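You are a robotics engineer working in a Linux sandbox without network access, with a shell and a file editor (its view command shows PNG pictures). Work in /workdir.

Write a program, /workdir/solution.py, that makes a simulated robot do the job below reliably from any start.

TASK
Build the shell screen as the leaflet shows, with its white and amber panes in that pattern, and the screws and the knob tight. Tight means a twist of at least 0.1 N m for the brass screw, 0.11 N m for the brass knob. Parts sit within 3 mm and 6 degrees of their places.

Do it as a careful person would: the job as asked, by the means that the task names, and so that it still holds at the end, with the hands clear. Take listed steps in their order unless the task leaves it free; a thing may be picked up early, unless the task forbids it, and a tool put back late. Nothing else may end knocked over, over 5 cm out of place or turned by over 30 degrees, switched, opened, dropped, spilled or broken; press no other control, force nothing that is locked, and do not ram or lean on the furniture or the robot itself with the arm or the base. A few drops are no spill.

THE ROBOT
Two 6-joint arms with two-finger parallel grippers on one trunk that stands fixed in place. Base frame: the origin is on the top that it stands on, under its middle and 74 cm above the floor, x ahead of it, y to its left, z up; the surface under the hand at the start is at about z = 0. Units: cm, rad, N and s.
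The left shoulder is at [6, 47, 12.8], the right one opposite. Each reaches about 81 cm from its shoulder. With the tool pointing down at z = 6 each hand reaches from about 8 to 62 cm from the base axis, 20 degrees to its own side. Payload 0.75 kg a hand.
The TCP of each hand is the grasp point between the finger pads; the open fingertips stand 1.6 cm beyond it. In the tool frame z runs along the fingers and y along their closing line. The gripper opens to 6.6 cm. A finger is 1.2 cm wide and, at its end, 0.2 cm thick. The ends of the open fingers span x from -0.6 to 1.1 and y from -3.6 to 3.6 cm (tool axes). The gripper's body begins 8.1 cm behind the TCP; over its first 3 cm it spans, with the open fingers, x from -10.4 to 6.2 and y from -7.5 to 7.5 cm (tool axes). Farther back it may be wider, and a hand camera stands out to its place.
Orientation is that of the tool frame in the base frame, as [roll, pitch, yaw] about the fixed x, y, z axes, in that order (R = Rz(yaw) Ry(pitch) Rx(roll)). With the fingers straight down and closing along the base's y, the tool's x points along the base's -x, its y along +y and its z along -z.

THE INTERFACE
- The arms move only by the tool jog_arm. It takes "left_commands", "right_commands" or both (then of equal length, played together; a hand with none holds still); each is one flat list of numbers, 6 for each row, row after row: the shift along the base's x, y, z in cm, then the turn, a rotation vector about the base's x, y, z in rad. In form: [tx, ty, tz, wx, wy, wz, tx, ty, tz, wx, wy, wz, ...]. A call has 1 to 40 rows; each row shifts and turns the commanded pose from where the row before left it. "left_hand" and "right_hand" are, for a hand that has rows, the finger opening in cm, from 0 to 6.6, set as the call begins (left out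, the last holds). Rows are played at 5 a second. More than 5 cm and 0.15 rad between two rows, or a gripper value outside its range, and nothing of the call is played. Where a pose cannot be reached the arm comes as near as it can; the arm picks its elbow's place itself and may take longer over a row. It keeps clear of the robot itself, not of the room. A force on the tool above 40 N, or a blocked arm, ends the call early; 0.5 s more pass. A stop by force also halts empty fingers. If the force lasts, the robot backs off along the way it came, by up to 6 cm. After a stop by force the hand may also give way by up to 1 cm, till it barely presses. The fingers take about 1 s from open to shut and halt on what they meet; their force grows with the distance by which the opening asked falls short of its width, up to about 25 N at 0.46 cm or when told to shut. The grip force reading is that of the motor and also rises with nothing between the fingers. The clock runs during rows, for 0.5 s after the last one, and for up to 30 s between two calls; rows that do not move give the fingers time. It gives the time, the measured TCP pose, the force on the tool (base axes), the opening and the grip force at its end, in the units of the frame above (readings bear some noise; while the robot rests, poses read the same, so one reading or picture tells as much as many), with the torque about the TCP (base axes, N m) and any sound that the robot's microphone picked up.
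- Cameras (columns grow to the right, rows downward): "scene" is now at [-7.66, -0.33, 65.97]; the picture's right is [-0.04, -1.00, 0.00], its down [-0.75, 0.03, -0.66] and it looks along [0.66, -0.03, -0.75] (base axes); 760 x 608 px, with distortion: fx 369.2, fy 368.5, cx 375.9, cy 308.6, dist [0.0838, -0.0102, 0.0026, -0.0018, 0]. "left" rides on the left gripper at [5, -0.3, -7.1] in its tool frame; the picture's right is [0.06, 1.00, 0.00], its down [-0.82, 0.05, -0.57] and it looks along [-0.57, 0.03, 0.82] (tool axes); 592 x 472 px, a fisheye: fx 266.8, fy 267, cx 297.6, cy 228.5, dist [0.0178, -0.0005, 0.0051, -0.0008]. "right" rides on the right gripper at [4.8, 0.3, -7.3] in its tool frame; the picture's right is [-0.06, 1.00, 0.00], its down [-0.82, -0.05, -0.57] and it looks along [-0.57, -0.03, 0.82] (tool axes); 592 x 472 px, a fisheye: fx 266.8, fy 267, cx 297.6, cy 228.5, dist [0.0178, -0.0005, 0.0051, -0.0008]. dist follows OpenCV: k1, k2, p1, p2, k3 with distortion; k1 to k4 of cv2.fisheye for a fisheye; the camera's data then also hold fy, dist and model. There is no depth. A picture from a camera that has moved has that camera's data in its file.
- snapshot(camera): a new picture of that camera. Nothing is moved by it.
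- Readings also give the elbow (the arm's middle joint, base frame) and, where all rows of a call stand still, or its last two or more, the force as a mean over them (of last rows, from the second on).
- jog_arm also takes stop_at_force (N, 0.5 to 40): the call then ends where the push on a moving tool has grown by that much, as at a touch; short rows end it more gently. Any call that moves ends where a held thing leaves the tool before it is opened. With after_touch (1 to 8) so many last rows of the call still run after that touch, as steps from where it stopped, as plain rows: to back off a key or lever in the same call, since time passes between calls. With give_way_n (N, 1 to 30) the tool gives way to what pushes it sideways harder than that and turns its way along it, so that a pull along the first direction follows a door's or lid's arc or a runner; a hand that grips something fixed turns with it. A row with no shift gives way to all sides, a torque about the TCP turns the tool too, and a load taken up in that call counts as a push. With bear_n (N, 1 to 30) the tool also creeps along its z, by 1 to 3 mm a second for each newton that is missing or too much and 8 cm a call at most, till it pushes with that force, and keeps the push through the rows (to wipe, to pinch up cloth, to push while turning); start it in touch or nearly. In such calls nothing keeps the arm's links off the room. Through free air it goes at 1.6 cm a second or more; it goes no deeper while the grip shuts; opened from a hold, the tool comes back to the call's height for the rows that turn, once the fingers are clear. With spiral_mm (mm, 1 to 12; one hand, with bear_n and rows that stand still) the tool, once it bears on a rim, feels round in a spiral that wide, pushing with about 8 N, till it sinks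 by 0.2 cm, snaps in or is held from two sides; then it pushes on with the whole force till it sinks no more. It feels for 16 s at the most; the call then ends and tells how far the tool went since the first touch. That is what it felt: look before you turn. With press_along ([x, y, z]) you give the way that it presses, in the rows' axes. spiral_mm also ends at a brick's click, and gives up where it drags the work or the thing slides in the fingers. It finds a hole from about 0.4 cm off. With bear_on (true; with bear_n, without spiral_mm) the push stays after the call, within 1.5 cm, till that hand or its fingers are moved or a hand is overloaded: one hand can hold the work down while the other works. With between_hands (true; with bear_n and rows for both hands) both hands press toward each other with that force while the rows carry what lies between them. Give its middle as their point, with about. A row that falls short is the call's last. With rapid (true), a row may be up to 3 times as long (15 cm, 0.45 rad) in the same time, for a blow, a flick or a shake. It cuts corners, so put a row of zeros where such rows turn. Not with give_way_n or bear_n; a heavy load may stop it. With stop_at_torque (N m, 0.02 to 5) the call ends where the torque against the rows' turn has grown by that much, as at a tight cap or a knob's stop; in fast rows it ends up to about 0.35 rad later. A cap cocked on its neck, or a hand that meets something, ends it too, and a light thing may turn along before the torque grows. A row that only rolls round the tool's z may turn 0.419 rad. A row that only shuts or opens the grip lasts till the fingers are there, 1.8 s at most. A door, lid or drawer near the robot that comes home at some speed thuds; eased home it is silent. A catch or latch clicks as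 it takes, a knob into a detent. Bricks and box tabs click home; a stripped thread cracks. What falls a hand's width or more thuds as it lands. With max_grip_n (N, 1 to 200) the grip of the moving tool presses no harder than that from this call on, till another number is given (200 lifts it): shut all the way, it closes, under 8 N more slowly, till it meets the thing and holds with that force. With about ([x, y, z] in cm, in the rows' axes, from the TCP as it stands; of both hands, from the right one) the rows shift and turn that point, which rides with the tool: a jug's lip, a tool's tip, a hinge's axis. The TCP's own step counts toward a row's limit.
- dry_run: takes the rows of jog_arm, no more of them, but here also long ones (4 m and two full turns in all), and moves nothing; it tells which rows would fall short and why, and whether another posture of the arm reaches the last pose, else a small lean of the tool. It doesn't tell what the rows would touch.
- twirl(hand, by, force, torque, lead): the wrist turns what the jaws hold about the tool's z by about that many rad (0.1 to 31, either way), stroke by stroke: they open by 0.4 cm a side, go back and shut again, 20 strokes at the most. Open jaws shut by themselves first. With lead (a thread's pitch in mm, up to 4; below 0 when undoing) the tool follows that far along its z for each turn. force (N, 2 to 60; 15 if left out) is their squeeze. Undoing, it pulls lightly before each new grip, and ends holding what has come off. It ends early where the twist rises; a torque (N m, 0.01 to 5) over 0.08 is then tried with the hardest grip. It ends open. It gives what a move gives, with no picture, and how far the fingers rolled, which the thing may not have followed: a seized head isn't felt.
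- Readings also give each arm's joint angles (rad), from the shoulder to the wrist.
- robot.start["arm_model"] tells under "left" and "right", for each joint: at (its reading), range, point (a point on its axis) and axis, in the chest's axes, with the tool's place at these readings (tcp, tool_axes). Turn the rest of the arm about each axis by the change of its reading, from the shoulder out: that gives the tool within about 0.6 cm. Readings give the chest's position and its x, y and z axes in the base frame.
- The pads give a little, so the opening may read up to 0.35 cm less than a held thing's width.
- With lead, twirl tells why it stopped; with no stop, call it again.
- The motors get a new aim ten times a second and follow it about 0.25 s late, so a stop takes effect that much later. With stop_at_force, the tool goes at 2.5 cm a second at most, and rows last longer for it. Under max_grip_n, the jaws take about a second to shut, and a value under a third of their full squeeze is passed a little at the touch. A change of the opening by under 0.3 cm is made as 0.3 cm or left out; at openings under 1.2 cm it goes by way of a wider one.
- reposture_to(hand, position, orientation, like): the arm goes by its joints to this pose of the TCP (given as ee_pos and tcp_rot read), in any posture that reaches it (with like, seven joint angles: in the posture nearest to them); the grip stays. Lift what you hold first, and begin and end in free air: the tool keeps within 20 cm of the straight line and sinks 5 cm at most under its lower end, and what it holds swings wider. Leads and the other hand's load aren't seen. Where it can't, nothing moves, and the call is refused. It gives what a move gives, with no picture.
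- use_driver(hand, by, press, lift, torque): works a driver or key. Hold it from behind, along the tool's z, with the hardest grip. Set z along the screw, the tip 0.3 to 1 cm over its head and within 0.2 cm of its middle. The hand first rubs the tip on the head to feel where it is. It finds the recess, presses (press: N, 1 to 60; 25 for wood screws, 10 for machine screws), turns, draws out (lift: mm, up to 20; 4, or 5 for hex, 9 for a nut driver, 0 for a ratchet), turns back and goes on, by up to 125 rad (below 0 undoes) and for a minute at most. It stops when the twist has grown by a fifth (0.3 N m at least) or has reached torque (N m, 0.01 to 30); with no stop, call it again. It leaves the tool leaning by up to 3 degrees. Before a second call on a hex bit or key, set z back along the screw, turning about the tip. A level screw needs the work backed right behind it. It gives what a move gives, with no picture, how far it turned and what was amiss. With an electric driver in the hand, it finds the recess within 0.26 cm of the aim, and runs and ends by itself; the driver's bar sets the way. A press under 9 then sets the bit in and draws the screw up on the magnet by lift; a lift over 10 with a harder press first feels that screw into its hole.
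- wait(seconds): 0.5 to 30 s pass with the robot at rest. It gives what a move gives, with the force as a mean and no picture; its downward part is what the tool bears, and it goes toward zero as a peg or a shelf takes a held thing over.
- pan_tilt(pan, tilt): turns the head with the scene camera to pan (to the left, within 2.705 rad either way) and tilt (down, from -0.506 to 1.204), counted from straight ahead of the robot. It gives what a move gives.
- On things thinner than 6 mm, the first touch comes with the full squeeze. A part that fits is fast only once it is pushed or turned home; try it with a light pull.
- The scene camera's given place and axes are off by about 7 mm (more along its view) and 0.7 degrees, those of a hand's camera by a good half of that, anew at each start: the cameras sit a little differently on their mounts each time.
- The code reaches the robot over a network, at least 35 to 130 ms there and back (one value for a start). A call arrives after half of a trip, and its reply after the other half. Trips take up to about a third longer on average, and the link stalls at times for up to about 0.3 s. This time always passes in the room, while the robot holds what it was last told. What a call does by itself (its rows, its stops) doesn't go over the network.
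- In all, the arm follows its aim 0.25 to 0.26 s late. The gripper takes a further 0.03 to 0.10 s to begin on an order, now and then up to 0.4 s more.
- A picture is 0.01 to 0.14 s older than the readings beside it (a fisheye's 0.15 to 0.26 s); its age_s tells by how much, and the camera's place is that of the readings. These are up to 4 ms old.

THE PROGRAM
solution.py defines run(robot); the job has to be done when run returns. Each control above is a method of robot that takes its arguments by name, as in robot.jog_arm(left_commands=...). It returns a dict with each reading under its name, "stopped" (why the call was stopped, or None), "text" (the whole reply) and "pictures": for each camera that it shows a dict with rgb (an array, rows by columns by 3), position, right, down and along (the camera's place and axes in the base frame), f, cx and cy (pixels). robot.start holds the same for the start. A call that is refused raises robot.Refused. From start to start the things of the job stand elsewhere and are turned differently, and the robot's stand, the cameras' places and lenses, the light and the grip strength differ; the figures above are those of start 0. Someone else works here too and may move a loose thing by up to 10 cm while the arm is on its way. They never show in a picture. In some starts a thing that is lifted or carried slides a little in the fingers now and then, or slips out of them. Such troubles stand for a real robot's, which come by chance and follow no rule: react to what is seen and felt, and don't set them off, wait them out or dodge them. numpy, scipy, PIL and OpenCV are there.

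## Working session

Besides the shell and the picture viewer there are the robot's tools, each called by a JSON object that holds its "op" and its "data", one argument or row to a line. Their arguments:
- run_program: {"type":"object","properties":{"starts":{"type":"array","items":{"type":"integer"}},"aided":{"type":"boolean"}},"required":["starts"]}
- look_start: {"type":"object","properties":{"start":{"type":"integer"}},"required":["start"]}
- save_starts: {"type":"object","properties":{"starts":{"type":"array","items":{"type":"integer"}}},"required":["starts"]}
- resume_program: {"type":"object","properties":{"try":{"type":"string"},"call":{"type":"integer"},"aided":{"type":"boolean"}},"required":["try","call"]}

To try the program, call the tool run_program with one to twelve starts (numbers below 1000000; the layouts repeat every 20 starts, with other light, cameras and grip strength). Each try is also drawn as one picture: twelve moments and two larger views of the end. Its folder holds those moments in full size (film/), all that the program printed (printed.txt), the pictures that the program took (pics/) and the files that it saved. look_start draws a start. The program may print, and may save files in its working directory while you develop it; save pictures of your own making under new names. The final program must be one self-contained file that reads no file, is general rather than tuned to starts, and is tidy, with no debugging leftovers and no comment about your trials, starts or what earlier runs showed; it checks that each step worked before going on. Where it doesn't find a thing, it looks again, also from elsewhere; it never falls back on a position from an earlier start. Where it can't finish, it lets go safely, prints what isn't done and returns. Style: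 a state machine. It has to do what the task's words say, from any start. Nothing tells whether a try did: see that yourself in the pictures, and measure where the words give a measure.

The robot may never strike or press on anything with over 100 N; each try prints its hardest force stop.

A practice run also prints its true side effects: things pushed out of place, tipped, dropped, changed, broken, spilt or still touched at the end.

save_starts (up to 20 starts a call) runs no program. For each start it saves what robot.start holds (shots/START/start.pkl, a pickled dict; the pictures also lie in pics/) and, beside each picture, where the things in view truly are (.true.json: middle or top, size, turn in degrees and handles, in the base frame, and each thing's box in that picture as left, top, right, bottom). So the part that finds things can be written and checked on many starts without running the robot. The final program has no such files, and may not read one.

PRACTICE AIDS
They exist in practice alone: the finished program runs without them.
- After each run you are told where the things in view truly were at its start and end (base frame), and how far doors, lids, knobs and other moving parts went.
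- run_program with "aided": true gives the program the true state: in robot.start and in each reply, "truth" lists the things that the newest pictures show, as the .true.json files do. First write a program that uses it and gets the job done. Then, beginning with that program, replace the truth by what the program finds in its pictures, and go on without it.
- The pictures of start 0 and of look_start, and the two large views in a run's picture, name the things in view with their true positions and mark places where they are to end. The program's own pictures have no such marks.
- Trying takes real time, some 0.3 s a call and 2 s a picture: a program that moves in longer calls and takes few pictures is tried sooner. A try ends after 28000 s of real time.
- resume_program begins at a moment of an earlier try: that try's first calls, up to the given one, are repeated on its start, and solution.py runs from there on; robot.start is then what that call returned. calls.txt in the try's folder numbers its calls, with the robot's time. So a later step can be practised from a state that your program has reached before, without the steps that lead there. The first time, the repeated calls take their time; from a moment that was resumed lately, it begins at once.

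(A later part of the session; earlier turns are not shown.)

```bash
cd /workdir && cut -c1-200 runs/028_start0/printed.txt | head -60; cat tmp/d4.py
```

```text
== #687 t=1312 FASTEN step 12 screw frame (23.80,-2.75,0.00|0.0,0.0,-8.3)
   #688 fit 34 score 0.77 at (23.79,-2.85,-0.00|-0.2,-0.1,-8.1) moved [0.00 -0.10 -0.00|-0.2 -0.1 0.2] sd [0.01 0.01 0.02|0.1 0.1 0.1]
   TRUTH [([13.2, -1.5, 17.2], [1.1, 1.1, 2.0], 157.0, 0)]
   #689 right -> (13.39,-1.59,24.37|-0.1,0.1,-68.7) err [-0.13 0.01 0.15|0.3 -0.0 0.1] F [-0.4, -5.0, -3.5] w 2.18 
   #690 right -> (22.00,-31.00,26.00|0.0,-0.0,34.4) err [0.15 0.04 0.05|0.4 -0.4 -0.3] F [0.3, -0.3, -2.3] w 6.59 
   #691 right -> (26.40,-35.37,6.25|0.0,-0.0,170.9) err [0.21 -0.04 0.32|0.2 -0.7 -0.0] F [-1.3, -1.4, -0.9] w 6.59 
   #692 fit 5 score 0.67 at (26.54,-35.43,0.37|-0.0,1.0,-9.1) moved [-0.06 -0.04 -0.03|-0.0 1.0 -0.1] sd [0.01 0.02 0.02|0.6 0.3 0.2]
   #693 right -> (26.34,-35.40,3.02|0.0,-0.0,170.8) err [0.16 0.18 0.12|0.1 -0.6 -0.1] F [-2.9, -2.7, 0.6] w 6.59 
   #694 right -> (26.34,-35.40,2.22|0.0,-0.0,170.8) err [0.21 0.09 0.00|0.2 -0.1 -0.1] F [3.6, 1.6, -0.9] w 6.59 
   #695 right -> (26.34,-35.40,2.22|0.0,-0.0,170.8) err [0.10 0.06 -0.03|0.0 0.1 -0.1] F [3.0, 3.1, 1.1] w 6.59 
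   #696 right -> (26.34,-35.40,2.22|0.0,-0.0,170.8) err [0.12 0.06 -0.03|0.1 -0.1 0.3] F [1.5, 1.0, -1.5] w 6.57 
   #697 right -> (26.34,-35.40,2.22|0.0,-0.0,170.8) err [0.03 -0.02 -0.03|0.1 -0.1 0.2] F [3.7, 2.9, 1.5] w 6.59 
GRIP 1339.7 (26.37,-35.43,2.20|-0.1,-0.0,170.8) Tz 0.029 F [-0.8, -0.7, 0.6] w 3.23 24.3 roll -2.459
   #699 right -> (26.37,-35.43,7.20|-0.1,-0.0,170.8) err [-0.05 -0.04 -0.12|-0.3 0.3 0.2] F [2.8, 0.8, -2.5] w 3.23 
   #700 fit 5 score 0.51 at (26.55,-35.50,6.93|-0.5,-82.0,-7.3) moved [0.03 0.09 0.14|1.3 2.6 -0.0] sd [0.02 0.01 0.01|0.1 0.2 0.1]
LIFTED score 0.51 tip [ 6.89 -0.25  1.1 ] off 82.2 side 1.2 at6.9 [ 0.06 -0.11  0.15] [([28.6, -35.9, 6.9], [9.5, 3.6, 3.3], -6.0, 1)]
   #701 right -> (24.06,-26.17,8.38|0.0,-82.2,146.0) err [0.02 -0.18 -0.35|0.1 -0.5 0.6] F [-1.6, -0.5, -0.8] w 3.23 
light 1351.1 (24.11,-26.34,8.04|-3.1,-81.9,149.4) Tz -0.016 F [0.4, 0.3, -0.3] w 3.25 12.6 roll -2.705
   #703 right -> (24.06,-26.17,7.08|0.0,-82.2,146.0) err [-0.01 0.01 0.63|1.3 -0.1 -0.1] F [6.0, 2.6, 12.7] w 3.23 T
on 1353.5 (24.05,-26.16,7.71|-9.3,-82.7,155.1) Tz 0.025 F [6.0, 2.6, 12.7] w 3.23 12.4 roll -2.73
   #704 right -> (24.10,-25.85,6.99|0.0,-53.5,146.0) err [-0.23 0.12 0.54|0.8 0.4 -0.2] F [-1.5, -1.3, 9.6] w 3.25 T
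pivot 1357.0 (23.87,-25.72,7.53|-0.7,-54.2,146.4) Tz -0.087 F [-1.5, -1.3, 9.6] w 3.25 12.5 roll -2.522
   #705 fit 5 score 0.19 at (23.65,-25.67,7.58|4.0,-53.2,-35.5) moved [0.06 -0.10 0.28|1.6 3.4 0.0] sd [0.03 0.01 0.03|0.2 0.7 0.1]
PIVOT score 0.19 tip [ 6.36 -0.33 -1.87] off 107.5 side 2.8 at6.9 [-0.22 -0.    0.2 ] [([24.1, -26.2, 5.2], [9.5, 3.6, 3.3], -28.0, 76)]
   tip at [ 28.41 -28.47   3.45]
   #706 right -> (28.65,-28.63,6.94|0.0,-24.9,146.0) err [-0.05 -0.01 0.10|0.5 -0.1 -0.1] F [2.4, 1.2, 0.0] w 3.15 T
pivot 1360.9 (28.60,-28.64,7.04|-0.6,-25.1,146.1) Tz -0.049 F [2.4, 1.2, 0.0] w 3.15 10.0 roll -2.299
   #707 fit 5 score 0.28 at (28.33,-28.51,6.97|178.0,-16.3,148.9) moved [0.13 0.02 -0.02|-0.7 1.2 0.0] sd [0.02 0.01 0.01|0.2 0.3 0.1]
PIVOT score 0.28 tip [-1.41  0.05 -6.61] off -171.2 side -0.6 at6.9 [-0.36 -0.02  0.21] [([28.4, -28.6, 4.9], [9.5, 3.6, 3.3], 124.0, 101)]
   tip at [ 29.86 -29.71  13.58]
   #708 right -> (30.15,-29.93,7.06|0.0,-0.0,146.0) err [-0.09 0.14 0.19|0.6 -0.1 -0.0] F [1.7, 1.4, 0.4] w 3.15 T
pivot 1364.7 (30.06,-29.79,7.25|-0.5,-0.3,146.0) Tz -0.009 F [1.7, 1.4, 0.4] w 3.15 10.6 roll -1.929
   #709 fit 5 score 0.46 at (29.99,-29.80,7.40|1.8,-2.3,-31.1) moved [0.23 -0.01 0.31|0.9 15.0 0.0] sd [0.01 0.01 0.01|0.3 0.2 0.1]
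PIVOT score 0.46 tip [ 0.09 -0.15  6.73] off 2.6 side 1.2 at6.9 [-0.22 -0.01 -0.16] [([30.4, -30.0, 5.2], [9.5, 3.6, 3.3], 4.0, 83)]
   tip at [ 30.34 -29.76   0.51]
   #710 right -> (30.52,-29.90,6.69|0.0,-0.0,146.0) err [-0.06 0.24 0.48|0.7 -0.5 0.1] F [1.3, 0.2, 0.9] w 3.04 T
pivot 1367.0 (30.46,-29.66,7.18|-0.9,0.0,146.1) Tz -0.010 F [1.3, 0.2, 0.9] w 3.04 11.4 roll -1.929
   #711 fit 5 score 0.47 at (30.37,-29.68,7.47|3.2,-0.2,-30.9) moved [0.02 0.01 0.14|1.3 5.2 0.0] sd [0.01 0.01 0.02|0.2 0.1 0.1]
PIVOT score 0.47 tip [-0.22 -0.29  6.59] off -0.0 side 2.3 at6.9 [-0.22 -0.02 -0.3 ] [([30.7, -29.9, 5.2], [9.5, 3.6, 3.3], -4.0, 85)]
   tip at [ 30.59 -29.36   0.58]
firm 1369.4 (30.46,-29.67,7.18|-0.9,0.0,146.1) Tz -0.016 F [1.5, 3.2, 5.4] w 3.02 24.1 roll -1.929
   #713 right -> (30.46,-29.67,10.18|-0.9,0.0,146.1) err [-0.16 -0.16 -0.02|0.2 0.2 -0.0] F [-2.0, 0.4, -2.8] w 3.02 
   #714 fit 5 score 0.54 at (30.17,-29.90,10.38|3.8,-0.0,-30.9) moved [-0.03 -0.07 -0.05|0.5 -0.1 -0.0] sd [0.01 0.01 0.02|0.2 0.1 0.1]
UP score 0.54 tip [-0.24 -0.28  6.65] off 0.1 side 2.8 at6.9 [-0.24  0.05 -0.25] [([30.5, -30.1, 8.2], [9.5, 3.6, 3.3], -3.0, 85)]
   #715 left -> (19.36,14.06,23.82|0.0,-37.3,-98.1) err [0.17 -0.03 -0.14|0.5 -0.4 0.2] F [3.0, -2.5, -0.4] w 6.57 
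   #716 right -> (13.29,-1.24,26.30|0.0,0.0,171.7) err [-0.17 0.03 -0.01|0.3 0.3 -0.2] F [2.1, 13.0, 6.2] w 3.02 
   #717 fit 34 score 0.88 at (23.78,-2.94,-0.02|-0.2,-0.1,-8.1) moved [0.04 -0.18 -0.02|-0.2 -0.1 0.0] sd [0.04 0.01 0.03|0.0 0.1 0.1]
   #717 fit 5 score 0.53 at (12.97,-1.36,26.52|3.8,-0.1,-5.5) moved [-0.01 -0.05 -0.02|0.6 -0.2 -0.0] sd [0.01 0.01 0.02|0.3 0.2 0.1]
OWN score 0.53 tip [-0.23 -0.3   6.66] off 0.2 side 3.4 at6.9 [-0.25  0.1  -0.23] [([13.5, -1.4, 24.6], [9.5, 3.6, 3.3], 19.0, 85)]
   #718 fit 34 score 0.85 at (23.68,-2.89,-0.00|-0.1,0.0,-8.2) moved [-0.05 -0.12 0.00|-0.1 0.0 -0.1] sd [0.01 0.02 0.02|0.1 0.1 0.1]
   #718 fit 5 score 0.69 at (13.11,-1.49,26.79|3.7,0.1,-5.5) moved [0.14 -0.08 0.28|-0.1 0.2 -0.0] sd [0.04 0.09 0.03|0.6 0.5 0.1]
SIDE 3.1 score 0.69 tip [-0.1  -0.21  6.38] off 0.0 side 3.3 at6.9 [-0.1   0.19 -0.51] [([13.5, -1.4, 24.6], [9.5, 3.6, 3.3], 19.0, 85)]
   #719 right -> (13.26,-1.30,26.28|-0.0,0.1,81.7) err [-0.23 0.09 -0.20|0.2 0.1 0.0] F [0.5, 9.9, 4.0] w 3.02 
   #720 fit 34 score 0.75 at (23.55,-2.74,-0.06|0.0,0.1,-8.1) moved [-0.20 0.07 -0.05|0.1 0.1 0.1] sd [0.02 0.01 0.02|0.0 0.1 0.0]
   #720 fit 5 score 0.53 at (13.11,-1.11,26.31|3.2,-0.2,-95.3) moved [-0.02 -0.03 -0.03|0.3 -0.1 -0.0] sd [0.01 0.01 0.02|0.2 0.1 0.1]
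OWN score 0.53 tip [-0.24 -0.29  6.68] off 0.2 side 3.1 at6.9 [-0.26  0.08 -0.21] [([13.1, -1.8, 24.4], [9.5, 3.6, 3.3], -74.0, 85)]
   #721 fit 34 score 0.84 at (23.72,-2.85,-0.02|-0.1,-0.0,-8.2) moved [-0.00 -0.01 -0.01|-0.0 0.0 0.0] sd [0.01 0.01 0.01|0.1 0.1 0.1]
   #721 fit 5 score 0.78 at (13.02,-1.24,26.58|3.1,-0.3,-95.3) moved [0.14 -0.07 0.27|-0.1 -0.1 -0.0] sd [0.08 0.05 0.02|0.5 0.5 0.1]
SIDE 1.6 score 0.78 tip [-0.08 -0.21  6.41] off 0.3 side 3.0 at6.9 [-0.12  0.15 -0.48] [([13.1, -1.8, 24.4], [9.5, 3.6, 3.3], -74.0, 85)]
   #722 right -> (13.24,-1.32,26.27|-0.0,-0.0,-8.2) err [0.07 -0.03 0.02|-0.1 -0.3 0.0] F [0.4, -1.3, -2.9] w 3.02 
import sys; sys.path.insert(0,'tmp')
from refit import *
run=sys.argv[1]
pics,log=load(run); ims=[]
st=pickle.load(open(glob.glob(f'runs/{run}*/states.pkl')[0],'rb')); job=pickle.loads(list(st.values())[0][1])
mount=job[2]['arms']['right'][2]['mount']
sh=Shape(DRIVER)
for a in sys.argv[2:]:
    n,off=a.split(':'); n=int(n); off=np.radians(float(off))
    v=mkview(pics,dict(n=n,camera=mount),False)
    for hull in FINGER_HULLS:
        for side in (1,-1): v.hide((hull+[0,3.25/2,0])*[1,side,1])
    piv=twist([0,0,0,0,off+np.pi,0])
    s2=Shape(moved(DRIVER,pose(z=-7)))
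    f=fit(v,s2,piv,spread(.4,.1,.5,.03,.15,.001))
    h=f.pose@pose(z=-7)
    print(n,round(f.score,2),'tip',h[:3,3],'off',np.degrees(np.arctan2(-h[0,2],-h[2,2])).round(1),'side',np.degrees(h[1,2]).round(1),'at7.4',carry(h,(0,0,7.4)),D(np.sqrt(np.diag(f.covariance))))
    e=outline(v,s2,f.pose,spacing=3)
    ims.append(draw(v,[(v.project(carry(f.pose,e.points)),(255,0,0))],v.project(carry(f.pose,(0,0,-2))),half=150,z=2,mask=False,g=1.5))
save(ims,3)
```

```bash
cd /workdir && python3 tmp/fv.py 030 758 764 770 781 -z 1.3 -c 2 -g 1.6
```

```text
(no output)
```

View /workdir/tmp/a.png

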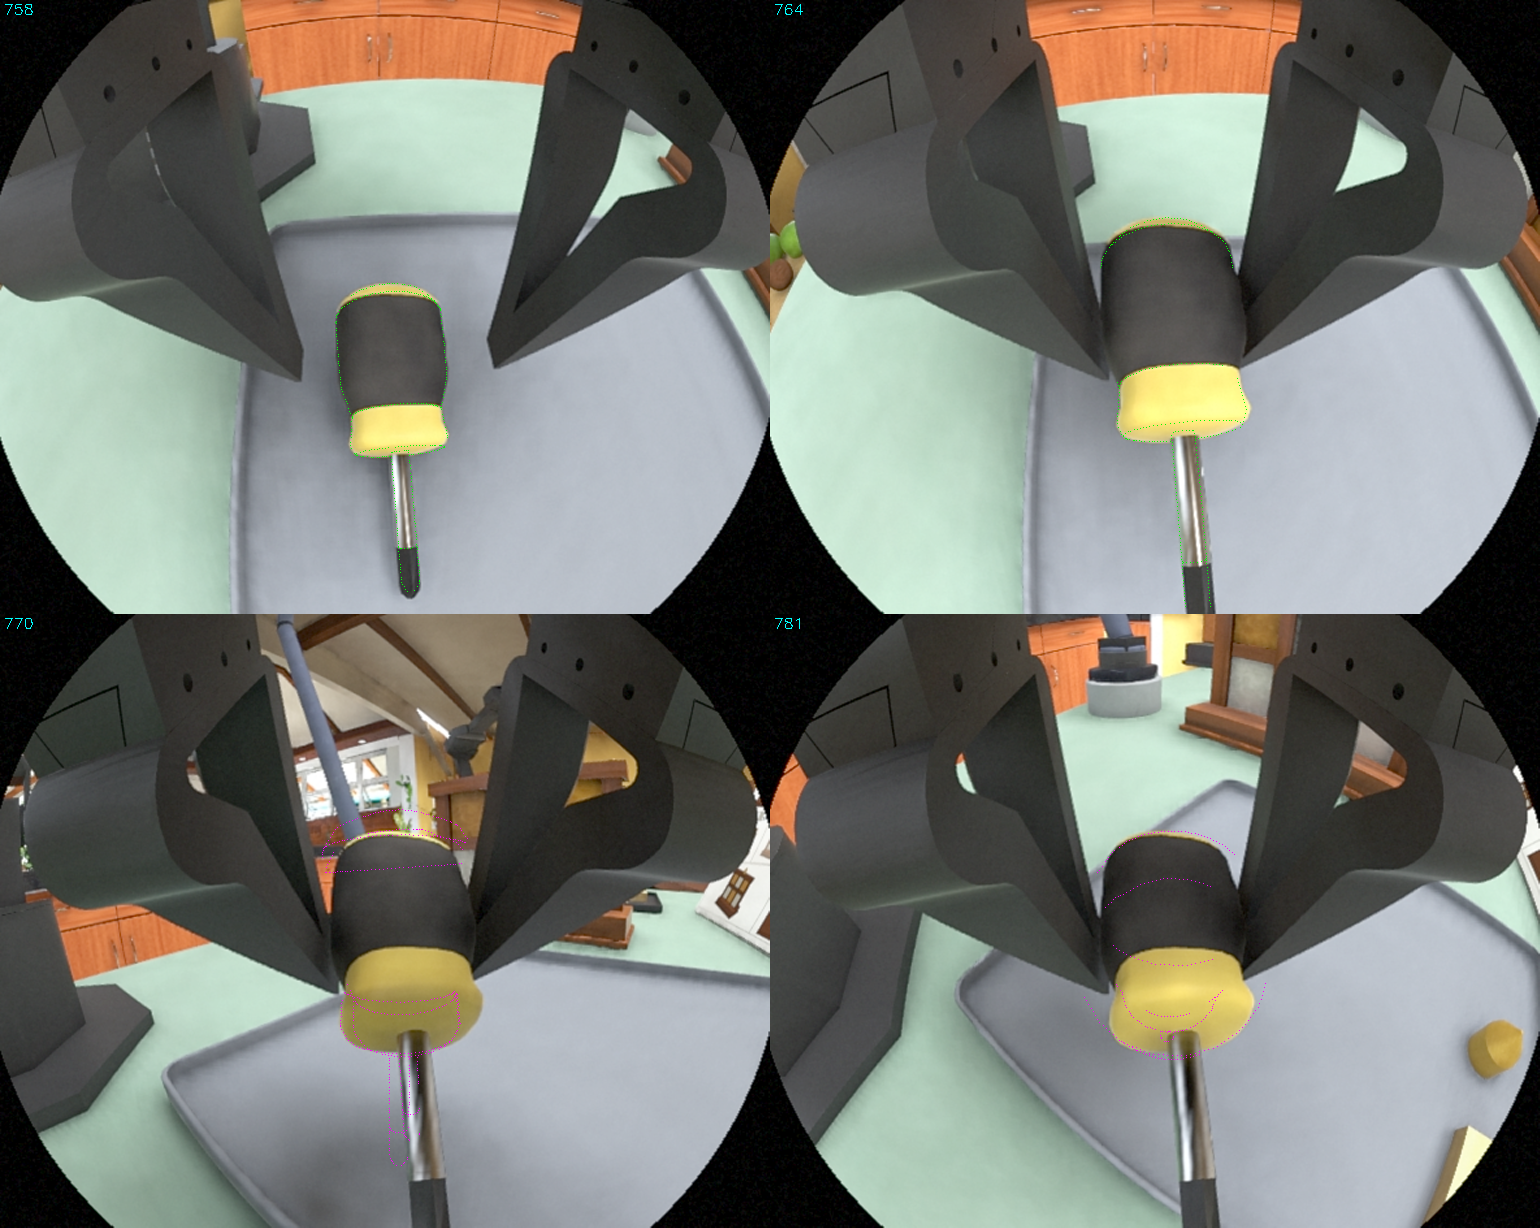

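```bash
cd /workdir && wc -l src/*.py && cat src/a_base.py
```

```text
  226 src/a_base.py
  261 src/b_vision.py
  320 src/c_arm.py
  645 src/d_job.py
   80 src/dev.py
   25 src/t_search.py
   24 src/t_tow.py
   38 src/x1.py
   49 src/x2.py
   55 src/x3.py
   27 src/x4.py
   96 src/x5.py
    4 src/x6.py
 1850 total
"""Builds the shell screen: posts, lower panes, cross bars, upper panes, rail, screws, knob.

The head camera finds each thing roughly. The hand cameras then fit its edges to a model, both
where it lies and in the fingers. Sightings of the frame keep the arms calibrated. A state machine
(class Job) takes the parts through the leaflet's order and checks each step.

Units are cm and rad. A pose is a 4 x 4 matrix, in the base frame unless said otherwise.
"""
import itertools
from collections import namedtuple
from enum import Enum

import cv2
import numpy as np
from scipy.linalg import block_diag
from scipy.spatial import ConvexHull
from scipy.spatial.transform import Rotation


class Trouble(Exception):
    """A step did not work out."""


# ---------------------------------------------------------------------------------------------
# Rigid motions
# ---------------------------------------------------------------------------------------------

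def twist(six):
    """The pose for a shift and a rotation vector."""
    matrix = np.eye(4)
    matrix[:3, 3] = six[:3]
    matrix[:3, :3] = Rotation.from_rotvec(six[3:]).as_matrix()
    return matrix


def untwist(matrix):
    return np.r_[matrix[:3, 3], Rotation.from_matrix(matrix[:3, :3]).as_rotvec()]


def pose(x=0.0, y=0.0, z=0.0, yaw=0.0):
    return twist([x, y, z, 0, 0, yaw])


def inverse(matrix):
    return np.linalg.inv(matrix)


def carry(matrix, points):
    return np.asarray(points) @ matrix[:3, :3].T + matrix[:3, 3]


def adjoint(matrix):
    """Maps a small twist in a pose's own axes to the same motion in its parent's axes."""
    turn = matrix[:3, :3]
    return np.block([[turn, np.cross(matrix[:3, 3], turn.T).T], [np.zeros((3, 3)), turn]])


def gap(goal, start):
    """The shift and the turn, in base axes, that lead from one pose to another."""
    turn = Rotation.from_matrix(goal[:3, :3] @ start[:3, :3].T)
    return np.r_[goal[:3, 3] - start[:3, 3], turn.as_rotvec()]


def nudged(matrix, six):
    """A pose after a shift and a turn in base axes."""
    return pose(*matrix[:3, 3]) @ twist(six) @ pose(*-matrix[:3, 3]) @ matrix


def heading(matrix):
    return np.arctan2(matrix[1, 0], matrix[0, 0])


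def wrap(angle):
    return (angle + np.pi) % (2 * np.pi) - np.pi


def direction(angle):
    return np.array([np.cos(angle), np.sin(angle)])


def spread(*sigmas):
    return np.diag(np.square(sigmas))


def raised(matrix, height):
    return pose(z=height) @ matrix


HALF_TURN = pose(yaw=np.pi)
DOWNWARD = twist([0, 0, 0, 0, np.pi, 0])


def hand(x=0.0, y=0.0, z=0.0, yaw=0.0, tilt=0.0):
    """A tool pose with the fingers down. The camera looks towards yaw; tilt swings them that way."""
    return pose(x, y, z, yaw) @ twist([0, 0, 0, 0, -tilt, 0]) @ DOWNWARD


# ---------------------------------------------------------------------------------------------
# Models of the things, as convex pieces. The origin is under the middle, x runs lengthwise.
# ---------------------------------------------------------------------------------------------

NOTHING, WOOD, HOLE, BRASS, WHITE, AMBER, PINE, BLACK, STEEL, HANDLE, TABLE = range(11)

TRAY_FLOOR = 0.4
BASE_TOP = 2.91
POST_TOP = 16.8
POST_LENGTH = 15.7
TENON = 1.81
BAY = 6.74
END_POST = 10.4
SCREW_HOLE = 10.58
BAR_HEIGHT = 1.55
RAIL_HEIGHT = 1.68
STUD_TOP = 2.85
SHANK = 1.56
SCREW_HEAD = 0.47


def box(x0, x1, y0, y1, z0, z1, material=WOOD):
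    return np.array(list(itertools.product((x0, x1), (y0, y1), (z0, z1))), float), material


def slab(half_x, half_y, z0, z1, material=WOOD):
    return box(-half_x, half_x, -half_y, half_y, z0, z1, material)


def rod(x, profile, material):
    """An upright round piece; the profile lists radius and height."""
    angles = np.arange(20) * np.pi / 10
    return np.array([(x + r * np.cos(a), r * np.sin(a), z) for r, z in profile for a in angles]), material


def cheeks(x0, x1, z0, z1):
    """The two walls of a groove with its flared mouth."""
    outline = ((0.8, z0), (0.16, z0), (0.16, z1 - 1.0), (0.54, z1), (0.8, z1))
    return [(np.array([(x, side * y, z) for x in (x0, x1) for y, z in outline]), WOOD) for side in (1, -1)]


def moved(pieces, matrix):
    return [(carry(matrix, corners), material) for corners, material in pieces]


def both_ends(pieces):
    return pieces + moved(pieces, HALF_TURN)


def pane(material):
    outline = ((2.8, 0.0), (3.0, 0.2), (3.0, 5.8), (2.8, 6.0))
    return [(np.array([(s * x, y, z) for s in (1, -1) for y in (-0.125, 0.125) for x, z in outline]), material)]


FRAME = [slab(12.14, 4.4, 0.79, BASE_TOP), slab(12.5, 5.0, 0.22, 0.79)] + both_ends(
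    [box(9.82, 11.41, -0.8, 0.8, BASE_TOP, POST_TOP), *cheeks(9.36, 9.82, BASE_TOP, POST_TOP),
     box(2.89, 3.85, -0.82, 0.82, BASE_TOP - 0.01, BASE_TOP + 0.002, HOLE),
     rod(SCREW_HOLE, [(0.315, POST_TOP - 0.01), (0.315, POST_TOP + 0.002)], HOLE)])
POST = [slab(0.3, 0.8, TENON, POST_LENGTH), slab(0.44, 0.76, 0.1, TENON)] + both_ends(
    cheeks(0.3, 0.74, TENON, POST_LENGTH))
BAR = [slab(2.5, 0.575, 0, BAR_HEIGHT)] + both_ends([box(2.5, 2.98, -0.125, 0.125, 0, BAR_HEIGHT)])
RAIL = [slab(12.05, 1.256, 0, RAIL_HEIGHT), rod(0, [(0.28, RAIL_HEIGHT), (0.28, STUD_TOP)], BRASS)] + both_ends(
    [rod(SCREW_HOLE, [(0.34, RAIL_HEIGHT - 0.01), (0.34, RAIL_HEIGHT + 0.002)], HOLE)])
SCREW = [rod(0, [(0.3, 0), (0.3, SHANK)], BRASS), rod(0, [(0.54, SHANK), (0.54, 1.93), (0.4, 2.03)], BRASS)]
KNOB = [rod(0, [(1.28, 0), (1.28, 1.4), (0.95, 1.9), (0.1, 2.8)], BRASS)]
DRIVER = [rod(0, [(0.08, 0), (0.26, 0.3), (0.26, 1.4)], BLACK), rod(0, [(0.26, 1.4), (0.26, 4.25)], STEEL),
          rod(0, [(1.33, 4.25), (1.45, 4.5), (1.36, 5.4)], BRASS),
          rod(0, [(1.36, 5.4), (1.68, 6.43), (1.8, 8.67)], BLACK),
          rod(0, [(1.8, 8.67), (1.5, 9.15), (0.7, 9.5)], BRASS)]
HOLDER = [slab(1.81, 2.01, 0, 1.93, PINE)]
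RACK = [slab(11.6, 3.925, 0, 1.53, PINE)]
BLOCK = [slab(3.31, 1.42, 0, 0.88, PINE)]

# One finger in the tool frame, y counted from its pad: its outline as the hand camera sees it,
# and hulls of all that it hides.
FINGER_OUTLINE = np.array([(1.66, 1.84, -2.47), (1.19, 0.79, -0.07), (0.89, 0.02, 1.53),
                           (-0.11, -0.01, 1.45), (-2.1, 0.55, -3.95)])
FINGER_HULLS = [np.r_[FINGER_OUTLINE, [(-2.35, 0.65, -5.0), (1.9, 2.4, -4.5)]],
                np.array([(1.85 + 0.85 * np.cos(a), y, -5.05 + 0.85 * np.sin(a))
                          for a in np.arange(12) * np.pi / 6 for y in (0.75, 3.1)]
                         + list(itertools.product((-1.9, 2.2), (0.77, 3.1), (-5.7, -7.5))))]
FINGERTIP = 1.55


class Shape:
    """Convex pieces with points strewn along their edges. Cover hides edges but offers none."""

    SPACING = 0.08

    def __init__(self, pieces, cover=()):
        self.pieces = pieces
        self.solids = []
        for corners, material in [*pieces, *cover]:
            planes = ConvexHull(corners).equations
            self.solids.append((planes[np.unique(planes.round(5), axis=0, return_index=True)[1]], material))
        strewn = [edge for corners, _ in pieces for edge in self._edges(corners)]
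        self.points, self.tangents, self.faces = map(np.concatenate, zip(*strewn))

    def _edges(self, corners):
        hull = ConvexHull(corners)
        normals = hull.equations[:, :3]
        for i, neighbours in enumerate(hull.neighbors):
            for j in neighbours[neighbours > i]:
                a, b = corners[np.intersect1d(hull.simplices[i], hull.simplices[j])]
                length = np.linalg.norm(b - a)
                if normals[i] @ normals[j] < 0.9999 and length > 0.05:
                    count = max(1, round(length / self.SPACING))
                    yield (a + np.outer((np.arange(count) + 0.5) / count, b - a),
                           np.tile((b - a) / length, (count, 1)), np.tile(normals[[i, j]], (count, 1, 1)))


def cast(origin, rays, bodies):
    """What each ray meets first among bodies (shape, pose): distance, material and normal."""
    count = len(rays)
    distance, materials, normals = np.full(count, 1e3), np.full(count, NOTHING), np.zeros((count, 3))
    for shape, place in bodies:
        start, ways = carry(inverse(place), origin), rays @ place[:3, :3]
        for planes, material in shape.solids:
            slope = ways @ planes[:, :3].T
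            slope[np.abs(slope) < 1e-9] = 1e-9
            crossing = -(planes[:, :3] @ start + planes[:, 3]) / slope
            entries = np.where(slope < 0, crossing, -np.inf)
            entry = entries.max(1)
            hit = (entry > 0) & (entry < np.where(slope > 0, crossing, np.inf).min(1)) & (entry < distance - 1e-6)
            distance[hit], materials[hit] = entry[hit], material
            normals[hit] = planes[entries[hit].argmax(1), :3] @ place[:3, :3].T
    return distance, materials, normals
```

```bash
cd /workdir && cat src/b_vision.py
```

```text
# ---------------------------------------------------------------------------------------------
# Vision
# ---------------------------------------------------------------------------------------------

TABLE_COLOUR = np.array([150, 183, 153], np.float32)

Outline = namedtuple("Outline", "points tangents normals materials upness free")
Fit = namedtuple("Fit", "pose covariance score")
Footprint = namedtuple("Footprint", "length width height material")


def above(value, threshold, softness):
    return 0.5 + 0.5 * np.tanh((value - threshold) / (2 * softness))


def likeness(rgb, material):
    """How much colours look like a material, from 0 to 1."""
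    r, g, b = np.moveaxis(rgb, -1, 0)
    red, yellow = (r - g) / (r + g + 16), (g - b) / (g + b + 16)
    if material == WOOD:
        return above(red, 0.19, 0.035)
    if material == PINE:
        return above(red, 0.015, 0.012) * above(0.19, red, 0.02) * above(yellow, 0.12, 0.03) * above(g, 55, 10)
    if material == BRASS:
        return above(yellow, 0.27, 0.04) * above(0.26, red, 0.03)
    if material == AMBER:
        return above(yellow, 0.33, 0.04) * above(0.32, red, 0.03)
    if material == WHITE:
        return above(0.16, yellow, 0.025) * above(red, -0.04, 0.015) * above(g, 85, 12)
    if material == BLACK:
        return above(75, rgb.max(-1), 10) * above(0.25, np.abs(red), 0.04)
    if material == TABLE:
        return above(-0.05, red, 0.01)
    if material == HANDLE:
        return np.maximum(likeness(rgb, BRASS), likeness(rgb, BLACK))
    return np.ones_like(r)


def sample(image, pixels):
    """An image's values at fractional pixels."""
    flat = pixels.reshape(-1, 2).astype(np.float32)
    rows = np.r_[flat, np.zeros((-len(flat) % 1024, 2), np.float32)].reshape(-1, 1024, 2)
    values = cv2.remap(image, rows, None, cv2.INTER_LINEAR, borderMode=cv2.BORDER_REPLICATE)
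    return values.reshape((-1,) + image.shape[2:])[:len(flat)].reshape(pixels.shape[:-1] + image.shape[2:])


def camera_pose(picture):
    matrix = pose(*picture["position"])
    matrix[:3, :3] = Rotation.from_matrix(np.c_[picture["right"], picture["down"], picture["along"]]).as_matrix()
    return matrix


class View:
    """A picture, balanced on the table's colour, with its lens and its camera's pose."""

    IMAGE_CIRCLE = 292

    def __init__(self, picture, camera):
        self.camera = camera
        self.fisheye = picture["model"] == "fisheye"
        self.focal = np.array([picture["f"], picture["fy"]])
        self.centre = np.array([picture["cx"], picture["cy"]])
        self.distortion = np.array(picture["dist"], float)
        self.rgb = picture["rgb"].astype(np.float32)
        r, g, b = np.moveaxis(self.rgb, -1, 0)
        table = (g > 1.06 * r) & (g < 1.7 * r) & (g > b) & (g > 70)
        if table.mean() > 0.005:
            self.rgb *= TABLE_COLOUR / np.median(self.rgb[table], 0)
        self.hidden = np.pad(np.zeros(np.subtract(r.shape, 12), np.uint8), 6, constant_values=1)
        if self.fisheye:
            rows, columns = np.indices(r.shape)
            self.hidden[np.hypot(columns - self.centre[0], rows - self.centre[1]) > self.IMAGE_CIRCLE] = 1

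    def _bend(self, x, y):
        """The lens's distortion of ideal image coordinates."""
        k, r2 = self.distortion, x * x + y * y
        if self.fisheye:
            scale = 1 + r2 * (k[0] + r2 * (k[1] + r2 * (k[2] + r2 * k[3])))
            return np.stack([x * scale, y * scale], -1)
        scale = 1 + r2 * (k[0] + r2 * (k[1] + r2 * k[4]))
        return np.stack([x * scale + 2 * k[2] * x * y + k[3] * (r2 + 2 * x * x),
                         y * scale + 2 * k[3] * x * y + k[2] * (r2 + 2 * y * y)], -1)

    def project(self, points):
        x, y, z = np.moveaxis(carry(inverse(self.camera), points), -1, 0)
        radius = np.hypot(x, y) + 1e-9
        scale = (np.minimum(np.arctan2(radius, z), 1.6) / radius if self.fisheye
                 else 1 / np.maximum(z, radius / 2))
        return self.centre + self.focal * self._bend(x * scale, y * scale)

    def rays(self, pixels):
        wanted = (pixels - self.centre) / self.focal
        ideal = wanted.copy()
        for _ in range(10):
            ideal += wanted - self._bend(ideal[..., 0], ideal[..., 1])
        radius = np.linalg.norm(ideal, axis=-1, keepdims=True) + 1e-9
        angle = radius if self.fisheye else np.arctan(radius)
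        return np.concatenate([ideal / radius * np.sin(angle), np.cos(angle)], -1) @ self.camera[:3, :3].T

    def hide(self, corners, margin=3):
        """Leaves out what lies behind a convex body."""
        shares = np.linspace(0, 1, 6)[:, None, None, None]
        pixels = self.project((corners[:, None] * shares + corners * (1 - shares)).reshape(-1, 3))
        hull = cv2.convexHull(pixels.round().astype(np.int32))
        cv2.fillConvexPoly(self.hidden, hull, 1)
        cv2.polylines(self.hidden, [hull], True, 1, 2 * margin + 1)

    def shows(self, pixels):
        return sample(self.hidden, pixels) == 0

    def across(self, place, points, tangents):
        """Where edge points appear, and the normals of their edges there."""
        pixels = self.project(carry(place, points))
        along = self.project(carry(place, points + 0.01 * tangents)) - pixels
        return pixels, along[:, ::-1] * [-1, 1] / (np.linalg.norm(along, axis=1, keepdims=True) + 1e-12)

    def sensitivity(self, place, points, normals):
        """How far edge points move across their edges for each part of a twist of the pose."""
        points_here = carry(place, points)
        pixels = self.project(points_here)
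        shift = np.stack([((self.project(points_here + 1e-3 * axis) - pixels) * normals).sum(1) / 1e-3
                          for axis in place[:3, :3].T], -1)
        return np.c_[shift, np.cross(points, shift)]


def outline(view, shape, place, others=(), spacing=2.5):
    """The edge points of a shape that a view shows, with what lies on their two sides."""
    eye = view.camera[:3, 3]
    facing = np.einsum("nij,nj->ni", shape.faces, carry(inverse(place), eye) - shape.points) > 0
    smooth = (shape.faces[:, 0] * shape.faces[:, 1]).sum(1) > 0.8
    pixels, normals = view.across(place, shape.points, shape.tangents)
    index = np.flatnonzero(facing.any(1) & ~(smooth & facing.all(1)))
    steps = np.minimum(np.linalg.norm(np.diff(pixels[index], axis=0, prepend=0), axis=1), spacing)
    index = index[(np.diff(np.cumsum(steps) // spacing, prepend=-1) > 0)]
    index = index[view.shows(pixels[index])]
    probes = pixels[index] + np.array([-0.05, 0.05, -2, 2])[:, None, None] * normals[index]
    depth, materials, faces = (np.reshape(a, (4, len(index)) + a.shape[1:])
                               for a in cast(eye, view.rays(probes.reshape(-1, 2)), [(shape, place), *others]))

    def alike(a, b):
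        return (materials[a] == materials[b]) & ((materials[a] == NOTHING) | ((faces[a] * faces[b]).sum(1) > 0.8))

    beyond = depth[:2] - np.linalg.norm(carry(place, shape.points[index]) - eye, axis=1)
    keep = (np.abs(beyond.min(0)) < 0.08) & (~alike(0, 1) | (beyond.max(0) > 1.0))
    return Outline(shape.points[index][keep], shape.tangents[index][keep], normals[index][keep],
                   materials[:2].T[keep], faces[:2, :, 2].T[keep], (alike(0, 2) & alike(1, 3))[keep])


def silhouettes(view, edges, materials):
    """For each material: its likeness map, the edge points that bound it, and their outward normals."""
    for material in materials:
        inside = edges.materials == material
        bounds = inside.sum(1) == 1
        if bounds.any():
            outward = edges.normals[bounds] * np.where(inside[bounds, :1], 1, -1)
            yield likeness(view.rgb, material), edges.points[bounds], outward


def align_colours(view, groups, guess, covariance):
    """The pose, among random ones about a guess, whose silhouettes suit the colours best."""
    random = np.random.default_rng(0)
    count = sum(len(points) for _, points, _ in groups)
    slopes = np.concatenate([view.sensitivity(guess, points, outward) for _, points, outward in groups])
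    prior = np.linalg.inv(covariance)
    tries = np.r_[np.zeros((1, 6)), random.multivariate_normal(np.zeros(6), covariance, 2000)]
    for blur in (5, 3, 2, 1.3):
        turns = Rotation.from_rotvec(tries[:, 3:]).as_matrix().transpose(0, 2, 1)
        scores = -0.004 * np.einsum("ki,ij,kj->k", tries, prior, tries)
        for image, points, outward in groups:
            soft = cv2.GaussianBlur(image, (0, 0), 0.6 * blur)
            pixels = view.project(carry(guess, points @ turns + tries[:, None, :3]))
            inside, outside = sample(soft, pixels - blur * outward), sample(soft, pixels + blur * outward)
            scores += (inside * (1 - outside)).sum(1) / count
        best = tries[np.argsort(-scores)[:24]]
        scatter = np.linalg.inv(4 * prior + slopes.T @ slopes / count / (0.45 * blur) ** 2)
        tries = np.r_[best, np.repeat(best, 30, 0) + random.multivariate_normal(np.zeros(6), scatter, 720)]
    return guess @ twist(best[0])


def measure_edges(view, edges, place, reach):
    """The picture's edge nearest to each model edge: its pixel, its normal and its quality."""
    pixels, normals = view.across(place, edges.points, edges.tangents)
    offsets = np.arange(-reach - 2, reach + 2.01, 0.5)
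    line = pixels[:, None] + offsets[:, None] * normals[:, None]
    colours = np.mean([sample(view.rgb, line + k * normals[:, None, ::-1] * [1, -1]) for k in (-1, 0, 1)], 0)
    sides, offsets = (colours[:, :-8], colours[:, 8:]), offsets[4:-4]
    contrast = np.linalg.norm(colours[:, 6:-2] - colours[:, 2:-6], axis=2)
    quality = contrast / (contrast + 20)
    for side in (0, 1):
        for material in set(edges.materials[:, side]) - {NOTHING, HOLE}:
            here = edges.materials[:, side] == material
            quality[here] *= 0.15 + 0.85 * likeness(sides[side][here], material)
            here &= edges.materials[:, 1 - side] == NOTHING
            quality[here] *= 1 - 0.7 * likeness(sides[1 - side][here], material)
    light = np.where(edges.materials == HOLE, -2, edges.upness)
    shaded = (edges.materials[:, 0] == edges.materials[:, 1]) | (edges.materials == HOLE).any(1)
    brighter = (shaded * (light[:, 1] - light[:, 0]))[:, None]
    quality *= (np.abs(brighter) < 0.5) | ((sides[1] - sides[0]).sum(2) * brighter > 0)
    peaks = quality[:, 1:-1] * (contrast[:, 1:-1] >= contrast[:, :-2]) * (contrast[:, 1:-1] > contrast[:, 2:])
    best = (peaks * np.exp(-(offsets[1:-1] / reach) ** 2)).argmax(1)
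    rows = np.arange(len(best))
    left, middle, right = (contrast[rows, best + k] for k in range(3))
    found = offsets[best + 1] + 0.25 * np.clip((left - right) / np.minimum(left - 2 * middle + right, -1e-6), -1, 1)
    return pixels + found[:, None] * normals, normals, peaks[rows, best]


def align_edges(view, edges, place, guess, covariance):
    """Refines a pose until its edges lie on the picture's. The score is the share that does."""
    prior = np.linalg.inv(covariance)
    for reach in (4, 3, 2):
        targets, normals, quality = measure_edges(view, edges, place, reach)
        for _ in range(4):
            slopes = view.sensitivity(place, edges.points, normals)
            misses = ((targets - view.project(carry(place, edges.points))) * normals).sum(1)
            weights = quality * np.where(edges.free, 1, 0.3) / (1 + (misses / (0.3 * reach)) ** 2)
            information = prior + slopes.T @ (slopes * weights[:, None])
            pull = slopes.T @ (weights * misses) - prior @ untwist(inverse(guess) @ place)
            place = place @ twist(np.linalg.solve(information, pull))
    telling = np.where(edges.materials[:, 0] != edges.materials[:, 1], 1, 0.2)
    score = np.average((np.abs(misses) < 1) * np.minimum(quality / 0.3, 1), weights=telling)
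    return Fit(place, np.linalg.inv(information), score)


def fit(view, shape, guess, covariance, others=()):
    """Fits a shape to a view. The covariance is that of a twist in the guess's own axes."""
    materials = {material for _, material in shape.pieces} - {HOLE}
    groups = list(silhouettes(view, outline(view, shape, guess, others, spacing=5), materials))
    if sum(len(points) for _, points, _ in groups) < 5:
        return Fit(guess, covariance, 0.0)
    place = align_colours(view, groups, guess, covariance)
    edges = outline(view, shape, place, others)
    if len(edges.points) < 10:
        return Fit(guess, covariance, 0.0)
    return align_edges(view, edges, place, guess, covariance)


def search(view, footprint, floor, area, count):
    """Poses in an area (x0, x1, y0, y1) where a low block may stand, the likeliest first."""
    cell = 0.25
    length, width, height, material = footprint
    x, y = np.meshgrid(np.arange(area[0], area[1], cell), np.arange(area[2], area[3], cell))
    pixels = view.project(np.stack([x, y, np.full_like(x, floor + 0.6 * height)], -1))
    plan = sample(likeness(view.rgb, material), pixels) * view.shows(pixels)
    margin = 0.3 + 0.45 * height
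    radius = np.ceil((np.hypot(length, width) / 2 + margin + 1.5) / cell)
    kx, ky = np.meshgrid(*[np.arange(-radius, radius + 1) * cell] * 2)
    yaws, scores = np.radians(np.arange(-90, 90, 4)), []
    for yaw in yaws:
        outside = np.maximum(np.abs(kx * np.cos(yaw) + ky * np.sin(yaw)) - length / 2,
                             np.abs(ky * np.cos(yaw) - kx * np.sin(yaw)) - width / 2)
        body, ring = above(0, outside, 0.1), above(outside, margin, 0.1) * above(margin + 0.8, outside, 0.1)
        scores.append(cv2.filter2D(plan, -1, body / body.sum() - 1.5 * ring / ring.sum()))
    best, turns = np.max(scores, 0), yaws[np.argmax(scores, 0)]
    found = []
    while len(found) < count and best.max() > 0.15:
        peak = np.unravel_index(best.argmax(), best.shape)
        found.append(pose(x[peak], y[peak], floor, turns[peak]))
        best[np.hypot(x - x[peak], y - y[peak]) < max(length, width) / 2 + 0.5] = 0
    return found
```

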